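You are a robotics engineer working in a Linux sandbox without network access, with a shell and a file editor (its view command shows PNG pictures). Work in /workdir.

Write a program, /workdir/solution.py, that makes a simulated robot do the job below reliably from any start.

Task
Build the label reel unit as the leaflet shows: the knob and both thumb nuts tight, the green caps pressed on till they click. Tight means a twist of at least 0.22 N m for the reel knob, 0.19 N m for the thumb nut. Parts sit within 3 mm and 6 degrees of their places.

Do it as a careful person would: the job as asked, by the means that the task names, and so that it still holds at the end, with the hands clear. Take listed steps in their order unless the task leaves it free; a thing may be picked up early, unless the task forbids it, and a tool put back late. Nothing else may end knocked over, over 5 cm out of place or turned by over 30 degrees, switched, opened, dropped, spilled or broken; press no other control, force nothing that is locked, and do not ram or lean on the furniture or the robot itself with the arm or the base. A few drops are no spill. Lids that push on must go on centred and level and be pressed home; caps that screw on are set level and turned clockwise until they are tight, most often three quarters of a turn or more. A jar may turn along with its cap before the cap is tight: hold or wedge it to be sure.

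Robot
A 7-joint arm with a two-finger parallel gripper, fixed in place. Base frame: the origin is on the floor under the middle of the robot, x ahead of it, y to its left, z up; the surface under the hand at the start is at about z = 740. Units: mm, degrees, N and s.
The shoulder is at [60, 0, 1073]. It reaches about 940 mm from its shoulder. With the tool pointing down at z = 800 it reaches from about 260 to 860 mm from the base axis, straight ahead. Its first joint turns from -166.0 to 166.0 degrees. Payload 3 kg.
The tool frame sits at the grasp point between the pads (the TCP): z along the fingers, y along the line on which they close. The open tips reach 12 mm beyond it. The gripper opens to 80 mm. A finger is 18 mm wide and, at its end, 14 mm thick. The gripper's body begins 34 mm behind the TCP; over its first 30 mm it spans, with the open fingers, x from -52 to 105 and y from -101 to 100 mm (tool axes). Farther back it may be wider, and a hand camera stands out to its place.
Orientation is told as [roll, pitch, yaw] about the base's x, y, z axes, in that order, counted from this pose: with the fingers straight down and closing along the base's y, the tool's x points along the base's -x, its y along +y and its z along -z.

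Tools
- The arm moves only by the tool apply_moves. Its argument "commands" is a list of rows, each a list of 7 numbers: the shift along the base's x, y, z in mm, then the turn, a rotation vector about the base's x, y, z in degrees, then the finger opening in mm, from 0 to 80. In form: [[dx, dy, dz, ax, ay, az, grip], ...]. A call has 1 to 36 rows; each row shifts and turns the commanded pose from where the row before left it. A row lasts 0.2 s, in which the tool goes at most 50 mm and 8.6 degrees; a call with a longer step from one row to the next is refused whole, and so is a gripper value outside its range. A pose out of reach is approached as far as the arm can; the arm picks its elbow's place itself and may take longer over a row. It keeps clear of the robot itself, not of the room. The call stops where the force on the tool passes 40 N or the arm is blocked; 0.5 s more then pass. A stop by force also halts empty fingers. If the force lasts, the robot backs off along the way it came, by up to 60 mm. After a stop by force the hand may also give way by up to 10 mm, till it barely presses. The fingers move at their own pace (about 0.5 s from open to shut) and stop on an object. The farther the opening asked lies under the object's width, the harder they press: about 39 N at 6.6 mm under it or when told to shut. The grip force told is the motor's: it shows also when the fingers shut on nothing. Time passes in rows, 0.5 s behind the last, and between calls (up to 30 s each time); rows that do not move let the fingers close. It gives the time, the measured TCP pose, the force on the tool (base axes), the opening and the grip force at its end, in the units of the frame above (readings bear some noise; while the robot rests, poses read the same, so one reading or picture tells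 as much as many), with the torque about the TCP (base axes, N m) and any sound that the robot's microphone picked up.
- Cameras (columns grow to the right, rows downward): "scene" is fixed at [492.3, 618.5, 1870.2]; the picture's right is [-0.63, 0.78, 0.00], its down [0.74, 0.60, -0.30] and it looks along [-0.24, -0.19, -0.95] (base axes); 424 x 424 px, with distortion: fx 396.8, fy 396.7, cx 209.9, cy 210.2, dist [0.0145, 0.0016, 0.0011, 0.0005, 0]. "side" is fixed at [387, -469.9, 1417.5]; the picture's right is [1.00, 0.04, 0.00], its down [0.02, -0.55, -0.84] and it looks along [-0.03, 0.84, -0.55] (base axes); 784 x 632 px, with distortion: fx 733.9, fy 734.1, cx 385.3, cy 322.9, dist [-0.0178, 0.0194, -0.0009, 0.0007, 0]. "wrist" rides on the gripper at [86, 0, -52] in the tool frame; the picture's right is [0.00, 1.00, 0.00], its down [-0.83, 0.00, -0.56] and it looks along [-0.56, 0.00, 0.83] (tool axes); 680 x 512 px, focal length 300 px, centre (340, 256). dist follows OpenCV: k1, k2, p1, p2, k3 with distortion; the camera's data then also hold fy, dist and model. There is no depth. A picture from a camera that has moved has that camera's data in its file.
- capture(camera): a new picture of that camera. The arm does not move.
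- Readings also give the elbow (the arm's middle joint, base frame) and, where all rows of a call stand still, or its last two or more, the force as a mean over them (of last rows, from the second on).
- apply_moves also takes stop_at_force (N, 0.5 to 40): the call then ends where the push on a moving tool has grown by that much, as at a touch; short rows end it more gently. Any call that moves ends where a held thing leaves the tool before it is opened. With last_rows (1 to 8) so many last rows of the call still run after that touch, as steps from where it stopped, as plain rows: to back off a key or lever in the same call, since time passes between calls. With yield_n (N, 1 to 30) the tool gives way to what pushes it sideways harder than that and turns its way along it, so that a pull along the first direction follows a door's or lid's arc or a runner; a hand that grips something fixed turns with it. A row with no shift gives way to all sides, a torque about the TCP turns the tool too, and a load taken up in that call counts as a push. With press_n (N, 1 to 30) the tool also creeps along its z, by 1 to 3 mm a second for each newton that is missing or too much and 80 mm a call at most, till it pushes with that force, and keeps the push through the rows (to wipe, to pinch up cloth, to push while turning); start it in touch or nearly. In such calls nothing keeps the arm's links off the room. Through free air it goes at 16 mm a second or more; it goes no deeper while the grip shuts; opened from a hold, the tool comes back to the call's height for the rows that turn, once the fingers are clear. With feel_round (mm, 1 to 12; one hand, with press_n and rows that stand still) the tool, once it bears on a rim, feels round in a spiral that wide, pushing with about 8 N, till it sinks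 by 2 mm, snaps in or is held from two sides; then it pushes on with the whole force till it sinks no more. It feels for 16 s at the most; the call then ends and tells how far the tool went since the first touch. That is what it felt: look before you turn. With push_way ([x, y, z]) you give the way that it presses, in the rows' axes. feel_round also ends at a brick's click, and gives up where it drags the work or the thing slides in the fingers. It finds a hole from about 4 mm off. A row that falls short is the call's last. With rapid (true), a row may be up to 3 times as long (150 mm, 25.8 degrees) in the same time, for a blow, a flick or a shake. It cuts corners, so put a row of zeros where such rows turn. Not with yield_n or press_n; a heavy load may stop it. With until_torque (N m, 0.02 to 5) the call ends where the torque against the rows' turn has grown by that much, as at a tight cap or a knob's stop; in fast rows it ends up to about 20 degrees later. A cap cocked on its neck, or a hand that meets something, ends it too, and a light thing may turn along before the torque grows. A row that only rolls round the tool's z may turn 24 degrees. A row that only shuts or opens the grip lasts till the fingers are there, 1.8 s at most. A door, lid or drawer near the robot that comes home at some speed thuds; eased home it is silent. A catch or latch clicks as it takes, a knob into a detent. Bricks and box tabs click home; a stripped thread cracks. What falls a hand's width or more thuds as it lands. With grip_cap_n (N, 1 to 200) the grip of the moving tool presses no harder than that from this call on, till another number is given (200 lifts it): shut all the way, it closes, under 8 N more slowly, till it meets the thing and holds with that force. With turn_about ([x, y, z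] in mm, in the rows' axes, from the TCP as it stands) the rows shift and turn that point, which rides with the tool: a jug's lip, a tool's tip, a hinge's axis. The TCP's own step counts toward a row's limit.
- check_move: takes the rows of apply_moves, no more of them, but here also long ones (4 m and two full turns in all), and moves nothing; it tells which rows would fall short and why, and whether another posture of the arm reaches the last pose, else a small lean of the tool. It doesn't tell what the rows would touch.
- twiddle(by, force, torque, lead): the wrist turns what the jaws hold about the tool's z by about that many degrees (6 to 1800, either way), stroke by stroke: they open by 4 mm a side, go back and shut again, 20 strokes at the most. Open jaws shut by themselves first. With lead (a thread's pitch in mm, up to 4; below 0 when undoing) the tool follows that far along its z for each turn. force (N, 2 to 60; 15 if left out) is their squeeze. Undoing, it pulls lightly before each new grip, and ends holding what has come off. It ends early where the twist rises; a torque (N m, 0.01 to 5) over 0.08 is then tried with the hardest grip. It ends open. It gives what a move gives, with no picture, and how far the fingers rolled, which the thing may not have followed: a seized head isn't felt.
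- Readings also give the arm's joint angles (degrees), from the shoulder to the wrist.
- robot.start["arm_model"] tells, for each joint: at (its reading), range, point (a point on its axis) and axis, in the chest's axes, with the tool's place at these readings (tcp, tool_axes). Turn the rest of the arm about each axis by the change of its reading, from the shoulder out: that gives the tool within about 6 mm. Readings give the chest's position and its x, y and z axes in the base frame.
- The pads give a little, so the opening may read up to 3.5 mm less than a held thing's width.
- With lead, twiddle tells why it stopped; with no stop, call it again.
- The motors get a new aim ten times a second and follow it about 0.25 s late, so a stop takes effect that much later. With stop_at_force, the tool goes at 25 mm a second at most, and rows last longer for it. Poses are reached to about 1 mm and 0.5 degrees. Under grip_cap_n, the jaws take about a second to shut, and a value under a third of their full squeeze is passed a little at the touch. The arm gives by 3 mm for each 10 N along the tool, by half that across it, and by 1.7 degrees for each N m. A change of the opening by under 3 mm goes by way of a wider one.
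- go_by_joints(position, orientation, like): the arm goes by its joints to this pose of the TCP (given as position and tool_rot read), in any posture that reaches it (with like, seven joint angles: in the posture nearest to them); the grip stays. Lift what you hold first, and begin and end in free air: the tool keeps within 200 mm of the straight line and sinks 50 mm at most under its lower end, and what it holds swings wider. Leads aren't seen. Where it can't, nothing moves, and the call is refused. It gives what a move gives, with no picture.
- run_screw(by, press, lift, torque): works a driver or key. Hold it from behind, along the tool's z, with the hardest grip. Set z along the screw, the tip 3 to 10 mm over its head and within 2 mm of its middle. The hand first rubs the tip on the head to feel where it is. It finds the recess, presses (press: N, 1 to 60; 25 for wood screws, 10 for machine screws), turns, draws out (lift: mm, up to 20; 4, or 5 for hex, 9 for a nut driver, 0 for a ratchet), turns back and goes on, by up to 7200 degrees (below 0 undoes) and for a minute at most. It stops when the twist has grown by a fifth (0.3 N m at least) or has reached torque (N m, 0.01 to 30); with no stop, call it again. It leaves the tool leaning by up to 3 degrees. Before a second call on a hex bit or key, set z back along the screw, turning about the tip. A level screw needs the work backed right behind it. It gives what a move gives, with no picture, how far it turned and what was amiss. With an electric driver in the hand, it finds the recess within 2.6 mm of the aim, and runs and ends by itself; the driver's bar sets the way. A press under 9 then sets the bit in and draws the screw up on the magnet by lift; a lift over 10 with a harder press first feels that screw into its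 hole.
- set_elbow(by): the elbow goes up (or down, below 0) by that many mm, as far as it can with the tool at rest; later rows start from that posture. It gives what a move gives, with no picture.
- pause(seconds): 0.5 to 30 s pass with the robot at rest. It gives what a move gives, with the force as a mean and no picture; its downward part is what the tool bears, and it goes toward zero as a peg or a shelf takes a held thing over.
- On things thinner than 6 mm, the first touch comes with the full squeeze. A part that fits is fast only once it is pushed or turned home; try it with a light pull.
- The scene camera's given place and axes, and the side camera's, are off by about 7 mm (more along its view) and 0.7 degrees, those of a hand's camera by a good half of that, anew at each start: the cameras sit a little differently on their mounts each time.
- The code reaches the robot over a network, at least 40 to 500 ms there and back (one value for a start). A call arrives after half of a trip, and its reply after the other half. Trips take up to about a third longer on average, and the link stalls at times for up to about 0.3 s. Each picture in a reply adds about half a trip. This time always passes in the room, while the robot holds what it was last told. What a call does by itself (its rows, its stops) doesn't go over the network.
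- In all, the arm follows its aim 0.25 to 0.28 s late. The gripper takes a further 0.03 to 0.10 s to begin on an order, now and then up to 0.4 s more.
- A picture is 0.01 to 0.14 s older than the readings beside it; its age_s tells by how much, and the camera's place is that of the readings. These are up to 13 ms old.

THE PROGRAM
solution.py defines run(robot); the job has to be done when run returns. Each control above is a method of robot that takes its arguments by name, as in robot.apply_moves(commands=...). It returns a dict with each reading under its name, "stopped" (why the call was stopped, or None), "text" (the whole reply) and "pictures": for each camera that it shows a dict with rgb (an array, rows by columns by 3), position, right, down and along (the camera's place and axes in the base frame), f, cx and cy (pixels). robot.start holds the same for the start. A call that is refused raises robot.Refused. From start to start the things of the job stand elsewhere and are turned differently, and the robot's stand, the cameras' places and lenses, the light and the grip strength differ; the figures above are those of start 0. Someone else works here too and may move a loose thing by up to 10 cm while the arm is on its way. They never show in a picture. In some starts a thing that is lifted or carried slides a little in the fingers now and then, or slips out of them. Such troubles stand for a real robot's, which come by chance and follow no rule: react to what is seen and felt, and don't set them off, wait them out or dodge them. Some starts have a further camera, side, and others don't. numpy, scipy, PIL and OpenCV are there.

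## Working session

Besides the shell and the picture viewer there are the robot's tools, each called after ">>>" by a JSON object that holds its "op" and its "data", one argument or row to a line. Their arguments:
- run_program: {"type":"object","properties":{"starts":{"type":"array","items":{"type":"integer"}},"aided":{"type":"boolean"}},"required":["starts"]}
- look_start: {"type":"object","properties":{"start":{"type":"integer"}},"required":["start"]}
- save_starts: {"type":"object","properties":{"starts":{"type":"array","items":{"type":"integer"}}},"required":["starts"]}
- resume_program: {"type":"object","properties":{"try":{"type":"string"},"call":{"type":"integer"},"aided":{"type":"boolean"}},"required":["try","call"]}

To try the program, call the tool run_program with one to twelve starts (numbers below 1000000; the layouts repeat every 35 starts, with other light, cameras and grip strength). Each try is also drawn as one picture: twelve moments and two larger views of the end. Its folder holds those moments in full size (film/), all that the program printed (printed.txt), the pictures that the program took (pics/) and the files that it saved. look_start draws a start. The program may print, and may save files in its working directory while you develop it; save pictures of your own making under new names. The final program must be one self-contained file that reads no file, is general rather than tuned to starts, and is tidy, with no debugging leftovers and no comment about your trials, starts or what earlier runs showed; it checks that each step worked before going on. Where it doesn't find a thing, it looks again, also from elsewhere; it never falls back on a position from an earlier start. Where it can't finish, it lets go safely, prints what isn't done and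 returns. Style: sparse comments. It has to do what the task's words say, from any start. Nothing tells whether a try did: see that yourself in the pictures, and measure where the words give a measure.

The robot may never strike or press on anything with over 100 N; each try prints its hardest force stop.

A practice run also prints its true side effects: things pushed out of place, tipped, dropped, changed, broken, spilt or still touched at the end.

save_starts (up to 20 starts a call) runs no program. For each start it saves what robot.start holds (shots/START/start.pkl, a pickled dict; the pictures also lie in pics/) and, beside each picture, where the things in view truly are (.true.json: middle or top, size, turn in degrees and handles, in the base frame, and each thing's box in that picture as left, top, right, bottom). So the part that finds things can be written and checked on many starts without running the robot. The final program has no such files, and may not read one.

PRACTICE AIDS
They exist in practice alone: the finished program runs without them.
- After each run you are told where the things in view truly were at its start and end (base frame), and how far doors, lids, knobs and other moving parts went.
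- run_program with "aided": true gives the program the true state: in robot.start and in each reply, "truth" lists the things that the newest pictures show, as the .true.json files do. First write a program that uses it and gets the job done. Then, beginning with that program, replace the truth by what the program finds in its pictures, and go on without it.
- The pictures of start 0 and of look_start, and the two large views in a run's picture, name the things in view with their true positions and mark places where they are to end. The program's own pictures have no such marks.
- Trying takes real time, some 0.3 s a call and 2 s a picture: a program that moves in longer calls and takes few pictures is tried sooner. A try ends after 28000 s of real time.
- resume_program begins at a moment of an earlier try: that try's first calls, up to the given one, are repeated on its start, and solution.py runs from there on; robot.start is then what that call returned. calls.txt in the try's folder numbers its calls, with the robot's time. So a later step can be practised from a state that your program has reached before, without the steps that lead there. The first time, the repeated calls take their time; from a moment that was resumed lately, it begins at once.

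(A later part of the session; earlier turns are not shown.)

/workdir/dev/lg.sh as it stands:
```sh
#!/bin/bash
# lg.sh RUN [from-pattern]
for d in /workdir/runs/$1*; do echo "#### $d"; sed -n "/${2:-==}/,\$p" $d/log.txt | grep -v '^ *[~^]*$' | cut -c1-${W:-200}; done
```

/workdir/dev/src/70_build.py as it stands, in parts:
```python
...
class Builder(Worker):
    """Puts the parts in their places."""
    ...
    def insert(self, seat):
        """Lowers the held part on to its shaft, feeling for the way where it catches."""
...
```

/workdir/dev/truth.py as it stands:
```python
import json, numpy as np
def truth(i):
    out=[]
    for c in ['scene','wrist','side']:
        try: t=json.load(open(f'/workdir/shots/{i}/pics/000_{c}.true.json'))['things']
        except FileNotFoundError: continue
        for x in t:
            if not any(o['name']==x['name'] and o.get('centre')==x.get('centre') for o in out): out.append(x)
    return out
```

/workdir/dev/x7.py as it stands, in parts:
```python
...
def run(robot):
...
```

>>> {"op": "run_program", "data": {
  "starts": [0,7],
  "aided": true
}}

```text
start 0: the program ran to its end; ended at 319 s after 136 calls; force stops 0; side effects: none; picture: runs/019_start0/film.png
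truly, at the start (base frame, mm): spacer collar middle [70.0, 741.0, 747.0], turned -79.0 degrees; reel flange middle [179.0, 589.0, 751.0], turned 164.0 degrees; reel flange middle [-16.0, 602.0, 751.0], turned 156.0 degrees; small label roll middle [214.0, 757.0, 770.0], turned -132.0 degrees; label sensor middle [239.0, 676.0, 763.0], turned -16.0 degrees; drive roller middle [681.0, 366.0, 772.0], turned 87.0 degrees; pressure roller middle [610.0, 351.0, 772.0], turned 142.0 degrees; guide roller middle [535.0, 69.0, 772.0], turned 48.0 degrees; guide roller middle [475.0, 294.0, 772.0], turned 50.0 degrees; bearing bar middle [200.0, 374.0, 747.0], turned 173.0 degrees; reel knob middle [68.0, 467.0, 750.0], turned -62.0 degrees; thumb nut middle [278.0, 238.0, 748.0], turned -53.0 degrees; thumb nut middle [729.0, 267.0, 748.0], turned -153.0 degrees; shaft cap middle [522.0, 430.0, 748.0], turned 19.0 degrees; shaft cap middle [542.0, 209.0, 748.0], turned -158.0 degrees; small parts tray middle [436.0, 221.0, 744.0], turned -45.0 degrees
truly, at the end (base frame, mm): spacer collar middle [70.0, 741.0, 747.0], turned -79.0 degrees; reel flange middle [179.0, 589.0, 751.0], turned 164.0 degrees; reel flange middle [-16.0, 602.0, 751.0], turned 156.0 degrees; small label roll middle [214.0, 757.0, 770.0], turned -132.0 degrees; label sensor middle [273.0, 696.0, 763.0], turned -16.0 degrees; drive roller middle [681.0, 366.0, 772.0], turned 87.0 degrees; pressure roller middle [610.0, 351.0, 772.0], turned 142.0 degrees; guide roller middle [535.0, 69.0, 772.0], turned 48.0 degrees; guide roller middle [475.0, 294.0, 772.0], turned 50.0 degrees; bearing bar middle [172.0, 352.0, 747.0], turned 173.0 degrees; reel knob middle [73.0, 414.0, 750.0], turned -63.0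 degrees; thumb nut middle [278.0, 238.0, 748.0], turned -53.0 degrees; thumb nut middle [711.0, 234.0, 750.0], turned -147.0 degrees; shaft cap middle [522.0, 430.0, 748.0], turned 19.0 degrees; shaft cap middle [584.0, 196.0, 748.0], turned -162.0 degrees; leaflet middle [524.0, 661.0, 873.0], turned -48.0 degrees

start 7: the program ran to its end; ended at 209 s after 110 calls; force stops 1, the hardest at 40 N; side effects: none; picture: runs/019_start7/film.png
truly, at the start (base frame, mm): spacer collar middle [665.0, 204.0, 747.0], turned -125.0 degrees; reel flange middle [487.0, 416.0, 751.0], turned -163.0 degrees; reel flange middle [478.0, 569.0, 751.0], turned 58.0 degrees; small label roll middle [653.0, 426.0, 770.0], turned 95.0 degrees; label sensor middle [435.0, 269.0, 763.0], turned 81.0 degrees; drive roller middle [381.0, 202.0, 772.0], turned 39.0 degrees; pressure roller middle [652.0, -20.0, 772.0], turned -10.0 degrees; guide roller middle [412.0, 110.0, 772.0], turned -29.0 degrees; guide roller middle [415.0, 152.0, 772.0], turned 43.0 degrees; bearing bar middle [370.0, 342.0, 747.0], turned 112.0 degrees; reel knob middle [710.0, 557.0, 750.0], turned -169.0 degrees; thumb nut middle [738.0, -10.0, 748.0], turned 120.0 degrees; thumb nut middle [753.0, -107.0, 748.0], turned -144.0 degrees; shaft cap middle [528.0, -212.0, 748.0], turned -16.0 degrees; shaft cap middle [473.0, 40.0, 753.0], turned 161.0 degrees; small parts tray middle [499.0, -56.0, 744.0], turned -88.0 degrees
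truly, at the end (base frame, mm): spacer collar middle [665.0, 204.0, 747.0], turned -125.0 degrees; reel flange middle [487.0, 416.0, 751.0], turned -163.0 degrees; reel flange middle [478.0, 569.0, 751.0], turned 58.0 degrees; small label roll middle [653.0, 426.0, 770.0], turned 95.0 degrees; label sensor middle [406.0, 246.0, 763.0], turned 81.0 degrees; drive roller middle [381.0, 202.0, 772.0], turned 39.0 degrees; pressure roller middle [652.0, -20.0, 772.0], turned -10.0 degrees; guide roller middle [412.0, 110.0, 772.0], turned -29.0 degrees; guide roller middle [415.0, 152.0, 772.0], turned 43.0 degrees; bearing bar middle [385.0, 361.0, 747.0], turned 111.0 degrees; reel knob middle [710.0, 557.0, 750.0], turned -169.0 degrees; thumb nut middle [738.0, -10.0, 748.0], turned 120.0 degrees; thumb nut middle [753.0, -107.0, 748.0], turned -144.0 degrees; shaft cap middle [562.0, -226.0, 748.0], turned -16.0 degrees; shaft cap middle [473.0, 40.0, 753.0], turned 161.0 degrees; small parts tray middle [499.0, -56.0, 744.0], turned -88.0 degrees
```

```bash
cd /workdir; W=170 dev/lg.sh 019 | sed 's/^[0-9|]* *//'
```

```text
#### /workdir/runs/019_start0
== drag bearing bar 0 4 1 0
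down 1 tcp [-3.3 -155.5 6.4] F [0.0 -0.4 2.4] Mz 0.04 w 0.10 20.00 
height 0.40
dragged tcp [-40.5 -171.3 6.3] F [0.9 0.9 4.4] Mz -0.05 w 0.10 20.30 
hand [-37.5 15.0 -0.1] part [-19.0 7.0 0.0] yaw 0.00 tilt 0
== drag bearing bar 20 4 0 0
down -1 tcp [-19.1 -169.8 8.7] F [-0.3 -0.6 2.5] Mz 0.01 w 0.10 20.60 
height 0.35
dragged tcp [-1.1 -205.6 8.6] F [1.0 -0.9 6.7] Mz -0.02 w 0.10 20.40 
hand [-12.5 -38.1 -0.1] part [-9.0 -29.0 0.0] yaw 0.00 tilt 0
== drag thumb nut 0 4 0 0
down -1 tcp [446.0 139.5 9.4] F [-0.6 0.0 2.9] Mz -0.01 w 0.10 20.90 
height 0.40
dragged tcp [461.4 102.6 9.3] F [-0.8 0.8 2.7] Mz -0.04 w 0.10 20.70 
hand [-15.1 -37.0 -0.1] part [-11.0 -32.0 0.0] yaw -1.00 tilt 0
== drag thumb nut 25 3 0 0
down -1 tcp [459.8 105.5 11.9] F [0.2 -0.0 0.5] Mz -0.05 w 0.10 20.90 
height 0.22
dragged tcp [442.2 69.9 -1.2] F [1.0 -0.2 -0.3] Mz -0.01 w 0.10 20.50 
hand [-37.6 -12.8 -13.1] part [-7.0 -1.0 2.0] yaw 7.00 tilt 41
== drag reel knob 0 3 1 0
down 1 tcp [-162.6 -185.4 13.1] F [0.0 -0.1 0.1] Mz 0.01 w 0.10 20.40 
height 0.10
dragged tcp [-191.3 -214.5 -5.5] F [-0.6 0.0 -0.4] Mz 0.00 w 0.10 20.00 
hand [-40.9 -0.4 -18.6] part [5.0 -53.0 0.0] yaw -1.00 tilt 0
== drag shaft cap 0 4 0 0
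down 1 tcp [355.7 -33.0 8.4] F [-0.3 0.0 1.6] Mz -0.02 w 0.10 20.30 
height 0.10
dragged tcp [392.3 -17.6 8.1] F [-0.8 1.6 2.4] Mz 0.02 w 0.10 20.40 
hand [36.8 -14.9 -0.3] part [36.0 -15.0 0.0] yaw 0.00 tilt 0
== drag shaft cap 25 3 0 0
down 1 tcp [390.6 -21.8 10.9] F [-0.5 -0.1 2.1] Mz 0.01 w 0.10 20.40 
height -0.08
dragged tcp [406.6 14.1 2.5] F [0.1 -0.1 -0.3] Mz 0.00 w 0.10 20.70 
hand [36.7 14.2 -8.4] part [6.0 2.0 0.0] yaw -4.00 tilt 0
== drag shaft cap 25 3 1 0
no way
== drag label sensor 0 4 0 0
down 1 tcp [-188.3 85.8 38.3] F [-0.3 -0.5 2.2] Mz 0.00 w 0.10 20.60 
height 0.30
dragged tcp [-178.7 124.4 38.2] F [-1.2 0.1 3.9] Mz 0.02 w 0.10 20.10 
hand [34.1 20.6 -0.1] part [34.0 20.0 0.0] yaw 0.00 tilt 0
#### /workdir/runs/019_start7
== drag bearing bar 0 4 1 0
down 1 tcp [-121.5 -191.8 6.2] F [-0.5 -0.4 2.0] Mz -0.05 w 0.00 24.10 
height 0.23
[ in row 5: the force on the tool passed its limit at 40 N (the readings are from af  1, the hardest at 40 N ]
dragged tcp [-125.9 -196.5 6.2] F [0.9 -0.1 0.2] Mz -0.03 w 0.00 0.00 stopped in row 5: the force on the tool passed its limit at 40 N (the 
hand [-4.7 4.4 0.0] part [-1.0 1.0 0.0] yaw 0.00 tilt 0
== drag bearing bar 20 4 0 0
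down 1 tcp [-118.8 -198.0 8.3] F [-0.3 -0.6 2.5] Mz 0.03 w 0.00 0.10 
height -0.02
dragged tcp [-148.1 -171.6 8.5] F [-0.8 -1.5 4.5] Mz 0.05 w 0.00 0.00 
hand [26.5 29.3 0.2] part [16.0 18.0 0.0] yaw -1.00 tilt 0
== drag thumb nut 0 4 0 0
no way
== drag thumb nut 25 3 0 0
no way
== drag reel knob 0 3 1 0
no way
== drag shaft cap 0 4 0 0
down 1 tcp [430.8 -34.1 8.3] F [-0.5 0.3 2.1] Mz -0.03 w 0.00 0.30 
height 0.03
dragged tcp [447.1 2.4 8.3] F [0.1 -0.4 4.2] Mz 0.00 w 0.00 0.10 
hand [36.5 -16.3 0.0] part [37.0 -16.0 0.0] yaw 0.00 tilt 0
== drag shaft cap 25 3 0 0
down 1 tcp [446.7 -0.0 11.4] F [-0.1 0.1 0.1] Mz 0.02 w 0.00 0.10 
height 0.45
dragged tcp [463.4 36.2 -3.9] F [0.1 -0.3 0.1] Mz 0.01 w 0.00 0.00 
hand [36.2 -16.8 -15.3] part [-3.0 2.0 0.0] yaw 0.00 tilt 0
== drag shaft cap 25 3 1 0
no way
== drag label sensor 0 4 0 0
down -1 tcp [-48.5 -129.1 38.1] F [-0.3 -0.8 3.0] Mz -0.02 w 0.00 0.20 
height 0.13
dragged tcp [-24.3 -160.2 38.1] F [-0.3 1.7 2.8] Mz 0.01 w 0.00 0.00 
hand [-31.1 -24.1 0.0] part [-29.0 -23.0 0.0] yaw 0.00 tilt 0
```

```bash
cd /workdir
python3 - <<'E'
import cv2,numpy as np,glob,sys
sys.path.insert(0,'/workdir/dev')
from truth import truth
print([(t['name'],t['centre'],t['size'],t['yaw']) for t in truth(30) if 'cap' in t['name'] or 'leaf' in t['name']])
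ims=[cv2.imread(f) for f in sorted(glob.glob('/workdir/shots/30/pics/000_*.png'))]
ims=[cv2.resize(i,None,fx=760/i.shape[0],fy=760/i.shape[0],interpolation=cv2.INTER_CUBIC) for i in ims]
cv2.imwrite('/workdir/dev/t.png',np.hstack(ims[:2]))
E
```

```text
[('shaft cap', [828.0, 387.0, 748.0], [16.0, 16.0, 16.0], -86.0), ('shaft cap', [515.0, 101.0, 748.0], [16.0, 16.0, 16.0], -73.0)]
```

View /workdir/dev/t.png

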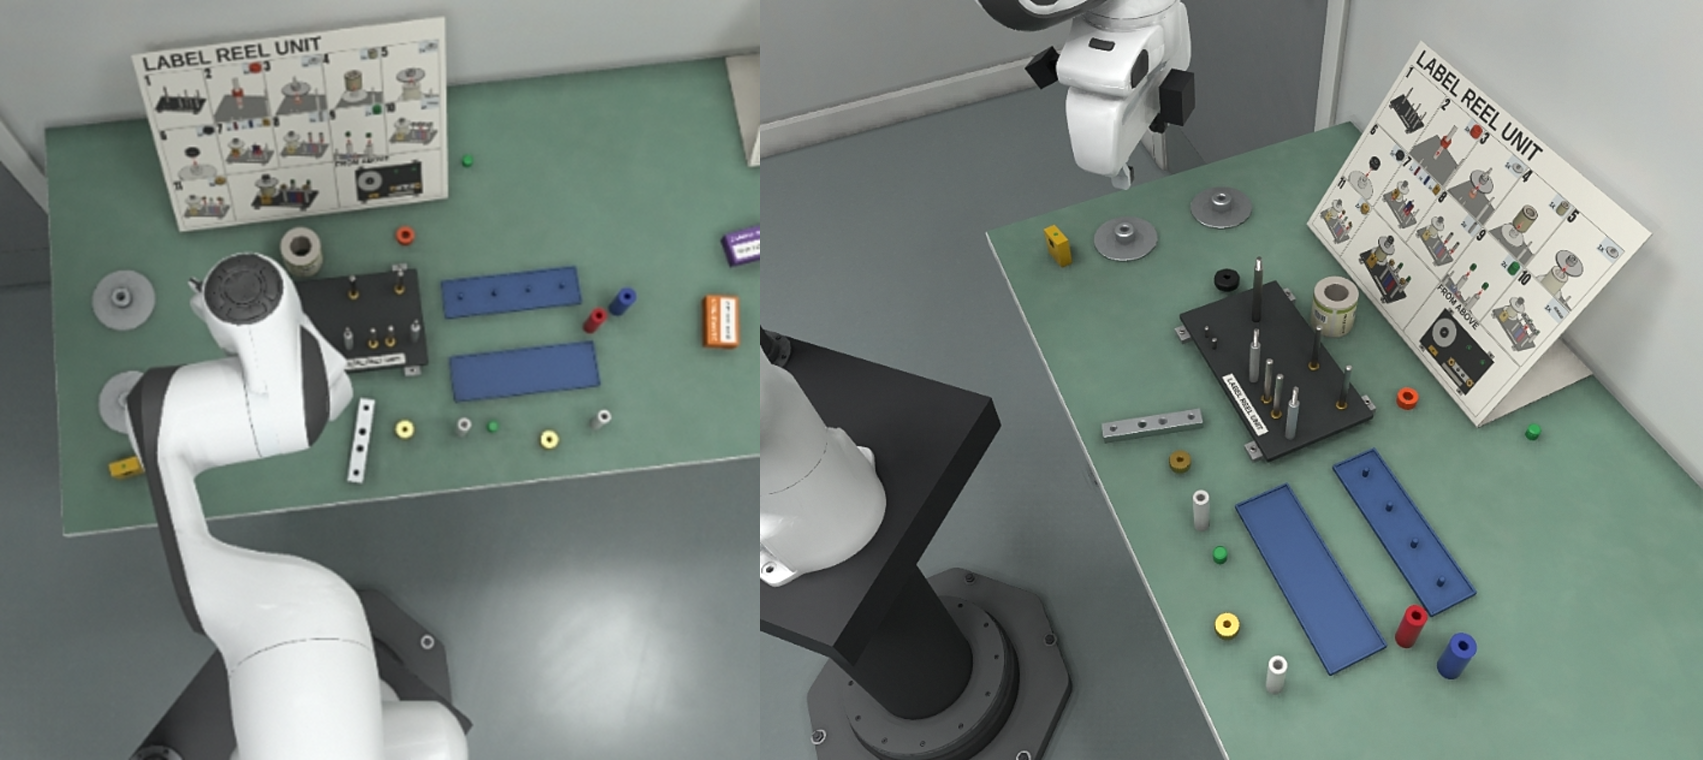

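```bash
cd /workdir; wc -l dev/src/*.py; ls dev
```

```text
  110 dev/src/00_head.py
  140 dev/src/10_view.py
  104 dev/src/20_plate.py
  184 dev/src/30_arm.py
  231 dev/src/40_parts.py
  264 dev/src/50_bench.py
  193 dev/src/55_grasp.py
  342 dev/src/60_worker.py
  275 dev/src/70_build.py
 1843 total
all.txt
ba.pkl
ba.py
ba2.py
build.py
collect.py
dbg.py
devlog.py
ed.py
l11.png
l14.png
l16.png
l19.png
l21.png
l23.png
l7.png
lg.sh
load.py
ov.py
scenes0.png
scenes1.png
scenes2.png
sets.py
src
src_015
src_016
synth.pkl
synth.py
t.png
t16.png
t2.png
t6.py
t_all.py
t_cal.py
t_cap.py
t_cap2.py
t_close.py
t_col.py
t_collar.png
t_det.py
t_dims.py
t_hold.py
t_knob.png
t_lay.py
t_misc.py
t_none.py
t_p26.py
t_plan.py
t_plate.py
t_shove.py
tri.py
truth.py
viz.py
x1.py
x2.py
x3.py
x4.py
x5.py
x6.py
x7.py
xexp.py
xlib.py
xres.py
```

```bash
cd /workdir; cat dev/src/70_build.py
```

```text
class Seat:
    """A part's place on the plate. The part meets its shaft at height entry and may be let go at height release."""

    def __init__(self, kind, place, height, entry, release=None, yaw=0.0):
        self.kind, self.place, self.height, self.entry, self.yaw = kind, place, height, entry, yaw
        self.release = height if release is None else release


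STEPS = (
    Seat(COLLAR, SPINDLE, 0.0, SPINDLE_TOP, 78.0),
    Seat(FLANGE, SPINDLE, 14.0, SPINDLE_TOP, 74.0),
    Seat(ROLL, SPINDLE, 18.0, SPINDLE_TOP, 30.0),
    Seat(FLANGE, SPINDLE, 78.0, SPINDLE_TOP),
    Seat(KNOB, SPINDLE, 107.5, SPINDLE_TOP),
    Seat(PRESSURE, PRESSURE_SHAFT, 2.5, SHAFT_TOP, 6.0),
    Seat(DRIVE, DRIVE_SHAFT, 2.5, SHAFT_TOP, 6.0),
    Seat(SENSOR, np.mean(PINS, axis=0), 0.0, PIN_TOP, yaw=90.0),
    *(Seat(GUIDE, place, 2.5, SHAFT_TOP, 6.0) for place in GUIDE_SHAFTS),
    *(Seat(CAP, place, 67.5, SHAFT_TOP) for place in GUIDE_SHAFTS),
    Seat(BAR, np.mean(POSTS, axis=0), POST_TOP, STUD_TOP),
    *(Seat(NUT, place, 88.0, STUD_TOP) for place in POSTS),
)
# The threaded parts: their pitch, their height when home, and the twists in N m that they need and are given.
Thread = collections.namedtuple("Thread", "lead home needed given")
THREADS = {KNOB: Thread(1.25, 99.5, 0.22, 0.33), NUT: Thread(1.0, 82.0, 0.19, 0.28)}


class Builder(Worker):
    """Puts the parts in their places."""

    def point(self, seat, height):
        return self.bench.plate.outward([*seat.place, height])

    def frame(self, seat, height):
        return self.bench.plate.carry(level_frame(*seat.place, height, seat.yaw))

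    def height(self):
        return self.bottom()[2] - self.bench.plate.origin[2]

    def approach(self, seat, held, relief):
        """The best yaw for putting the held part in its place, and how low the hand can take it; None if there is none."""
        kind, plate, room, options = seat.kind, self.bench.plate, self.planner.room, []
        opening = kind.width([0, 1, 0]) + 10
        for change in np.arange(-180, 180, 15) if kind.round else (0, 180):
            yaw = plate.yaw + seat.yaw + change
            pose = pose_for(held, self.point(seat, seat.release), yaw)
            if self.arm.reaches(pose) and self.arm.reaches(raised(pose, pose[2] + seat.entry - seat.release + 10)):
                margin = room(relief, pose, opening)
                if margin >= 4:
                    options.append((abs(wrap(yaw - plate.yaw - 90)) / 30 - min(margin, 8), yaw))
        if not options:
            return None
        yaw, lowest = min(options)[1], seat.release
        while lowest > seat.height and room(relief, pose_for(held, self.point(seat, lowest - 2), yaw), opening) >= 4:
            lowest -= 2
        return yaw, max(lowest, seat.height)

    def suits(self, seat, part):
        """Makes the test of whether a hold will do for this seat."""
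        relief, verdicts = self.bench.relief(part), {}

        def test(held):
            pitch = pose_for(held, np.zeros(3), 0.0)[4]
            if held.axes[1, 1] < 0.9 or abs(pitch) > 36 or seat.kind in (KNOB, NUT, CAP) and not is_level(held):
                return False
            key = (round(pitch / 2), *np.round(held.origin / 2))
            if key not in verdicts:
                verdicts[key] = self.approach(seat, held, relief) is not None
            return verdicts[key]

        return test

    def insert(self, seat):
        """Lowers the held part on to its shaft, feeling for the way where it catches."""
        arm, base, held = self.arm, self.bench.plate.origin[2], None
        for _ in range(2):
            if self.held is not held:
                held = self.held
                way = self.approach(seat, held, self.bench.relief(self.part))
                if way is None or not self.suits(seat, self.part)(held):
                    raise Trouble(f"the {seat.kind.name} has shifted in the fingers")
                self.travel(pose_for(held, self.point(seat, seat.entry + 24), way[0]))
                self.check_hold()
        self.centre(self.point(seat, seat.entry + 6))
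        lowest = way[1]
        lands = lowest <= seat.height
        for attempt in range(5):
            stop = self.lower(base + lowest - 3 * lands, 2.0 if self.height() > seat.entry - 25 else 3.0, 8.0)
            log("  down", self.bench.plate.inward(self.bottom()), "want", lowest, bool(stop))  #dev
            if not stop or self.height() < lowest + 2.5:
                return
            if attempt == 0 or not lands and attempt < 3:
                arm.press(7, 6, yield_n=1.5)
            else:
                arm.press(8, feel_round=4)
            log("  pressed", self.bench.plate.inward(self.bottom()))  #dev
            if self.height() < lowest + 2.5 or attempt > 0 and self.height() < seat.entry - 30:
                return
        arm.shift((seat.entry + 15 - self.height()) * UP, 3)
        raise Trouble(f"the {seat.kind.name} does not go on")

    def height_seen(self, seat, looks):
        """The height at which pictures show the part on its shaft; None if they do not."""
        kind, views = seat.kind, []
        heights = np.arange(seat.height - 9 * (kind in THREADS) - 3, seat.entry, 1.0)
        for sight in looks:
            views += self.classified([self.look_at(self.point(seat, seat.height + kind.height / 2), *sight)
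                                      if sight else self.arm.look()])
            scores, _ = colour_match(kind, self.frame(seat, 0), views, heights[:, None] * UP, 1.5)
            fits = [fit_edges(kind, self.frame(seat, start), views, np.diag([0.1, 0.1, 2.0, 0, 0, 0])[:3], (3, 2, 1.5))
                    for start in (heights[scores.argmax()], seat.height)]
            frame, share = max(fits, key=lambda fit: fit[1])
            height = self.bench.plate.inward(frame.origin)[2]
            log("  seat", seat.height, "seen", height, "share", share, "colour", np.interp(height, heights, scores))  #dev
            if share > 0.45 and np.interp(height, heights, scores) > 0.15 + 0.3 * (kind.colour not in ("grey", "cream")):
                return height
        return None

    def reach_round(self, seat, part, height, turned=0.0):
        """Brings the open fingers round the part that sits on its shaft at this height."""
        arm, kind = self.arm, seat.kind
        held = Frame(kind.hold * UP, FINGERS_DOWN)
        way = self.approach(seat, held, self.bench.relief(part))
        if way is None:
            raise Trouble(f"the hand cannot get at the {kind.name}")
        pose = pose_for(held, self.point(seat, max(height, way[1] * (kind not in (KNOB, NUT, CAP)))), way[0] + turned)
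        part.frame, arm.grip = self.frame(seat, height), min(kind.width([0, 1, 0]) + 14, 80)
        self.travel(raised(pose, pose[2] + 25))
        arm.shift(-25 * UP, 4, stop_at_force=7)
        for _ in range(2):
            if np.linalg.norm(pose[:3] - arm.hand.origin) > 0.9:
                arm.ease_to(Frame(arm.aim.origin + np.clip(pose[:3] - arm.hand.origin, -3, 3), arm.aim.axes))
        return held

    def press_home(self, seat):
        """Presses the held part down; a cap, till it clicks."""
        arm = self.arm
        if seat.kind is not CAP:
            arm.press(8, feel_round=3)
        for force in (10, 14, 18, 22) if seat.kind is CAP else ():
            if "snap" not in arm.sounds:
                arm.press(force)
        log("  home", "snap" in arm.sounds, self.height())  #dev

    def wring(self, twist):
        """Turns the gripped part on, a little at a time, till it resists with this twist; gives the most that it bore."""
        arm, felt, borne = self.arm, [], 0.0
        arm.set_grip(0, grip_cap_n=200)
        arm.rest()
        for _ in range(40):
            arm.follow([Frame(arm.aim.origin, turn("z", -2.0) @ arm.aim.axes)])
            felt.append(arm.reply["moment"][2])
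            borne = max(borne, sum(felt[-3:]) / 3)
            if borne > twist:
                break
        log("  wring", borne, " ".join(f"{100 * t:.0f}" for t in felt), "|", arm.reply["finger_force"], arm.width, arm.force)  #dev
        arm.set_grip(arm.width + 14)
        return borne

    def tighten(self, seat, part, height):
        """Screws the part down from where it sits on its thread, and proves its twist."""
        arm, thread = self.arm, THREADS[seat.kind]
        for attempt in range(6):
            self.reach_round(seat, part, height)
            arm.set_grip(arm.grip, grip_cap_n=200)
            turns = 360 * (height - thread.home) / thread.lead + 180
            while turns > 90:
                reply = arm.read(self.robot.twiddle(by=float(min(turns, 1440)), force=15, torque=0.12, lead=thread.lead), adopt=True)
                state(self, "  twiddle")  #dev
                turns = 0 if reply["stopped"] else turns - max(reply["fingers rolled"], 360)
            arm.grip = arm.width
            arm.shift(30 * UP, 10)
            height = self.height_seen(seat, (None, (220, 0, 0), (220, 90, 0)))
            if height is None:
                raise Trouble(f"the {seat.kind.name} is not on its thread")
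            if height < thread.home + 1.5:
                self.reach_round(seat, part, thread.home, 15 * attempt)
                twist = self.wring(thread.given)
                arm.shift(30 * UP, 10)
                if twist > thread.needed + 0.03:
                    return thread.home
        raise Trouble(f"the {seat.kind.name} does not get tight")

    def finish(self, seat, part, height):
        """Takes the part home from this height on its shaft; gives the height at which it ends."""
        if seat.kind in THREADS:
            return self.tighten(seat, part, height)
        for _ in range(3):
            if height is not None and height < seat.height + 3 and (seat.kind is not CAP or "snap" in self.arm.sounds):
                return seat.height
            if height is None:
                break
            held = self.reach_round(seat, part, height)
            self.arm.set_grip(0, grip_cap_n=200)
            self.part, self.held = part, held
            self.press_home(seat)
            self.let_go(4)
            height = self.height_seen(seat, (None, (220, 0, 0)))
        raise Trouble(f"the {seat.kind.name} does not go home")

    def clear_the_way(self):
        """Puts aside the parts that the growing unit would put out of the hand's reach."""
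        bench, plan = self.bench, self.planner.plan
        bench.unit = [(seat.kind, self.frame(seat, seat.height)) for seat in STEPS]
        future, cornered = bench.relief(*bench.parts), []
        for seat, following in zip(STEPS, STEPS[1:] + STEPS[:1]):
            for part in bench.parts if following.kind is not seat.kind else ():
                if part.kind is seat.kind and part.upright and seat is not STEPS[0]:
                    later = plan(part, any_hold, future).cost
                    if later > 11 and (later == np.inf or plan(part, any_hold, bench.fixed).cost < later - 6):
                        cornered.append((plan(part, any_hold, bench.relief(part)).cost, part, seat))
            future.add_part(seat.kind, self.frame(seat, seat.height))
        return [entry[1:] for entry in sorted(cornered, key=lambda entry: entry[0])]

    def choose(self, seat):
        """The loose part for this seat that is easiest to take."""
        parts = [part for part in self.bench.parts if part.kind is seat.kind and not part.fitted]
        if not parts:
            raise Trouble(f"no {seat.kind.name} was found")
        return min(parts, key=lambda part: len(parts) > 1
                   and self.planner.plan(part, self.suits(seat, part), self.bench.relief(part)).cost)

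    def place(self, seat, part):
        """One go at putting the part on its shaft; tells whether it was let go there."""
        try:
            self.fetch(part, self.suits(seat, part))
            self.arm.sounds = ""
            self.insert(seat)
            if seat.kind is CAP:
                self.press_home(seat)
            self.let_go(4)
            return True
        except Slipped:
            over_seat = np.linalg.norm((self.bottom() - self.point(seat, 0))[:2]) < 20
            self.lose()
            return over_seat

    def fit(self, seat):
        log("==", seat.kind.name)  #dev
        part, troubles = self.choose(seat), 0
        for _ in range(12):
            try:
                if self.place(seat, part):
                    height = self.height_seen(seat, (None, (220, 0, 0), (220, 90, 0)))
                    part.missing = height is None
                    if height is not None:
                        break
            except Trouble as trouble:
                log("  TROUBLE", trouble)  #dev
                troubles += 1
                if troubles > 2:
                    raise
                self.back_off()
                part.doubtful = True
        else:
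            raise Trouble(f"the {seat.kind.name} does not stay on")
        part.frame, part.fitted = self.frame(seat, self.finish(seat, part, height)), True
        snapshot(self)  #dev


def run(robot):
    robot = Counted(robot)  #dev
    builder, done = Builder(robot), 0
    try:
        builder.survey()
        snapshot(builder)  #dev
        for seat in STEPS:
            builder.fit(seat)
            done += 1
        builder.arm.shift(60 * UP)
        log("ALL DONE")  #dev
    except (Trouble, robot.Refused) as trouble:
        log(traceback.format_exc())  #dev
        print(f"Stopped: {trouble}. Not done: " + ", ".join(seat.kind.name for seat in STEPS[done:]))
        builder.back_off()
```

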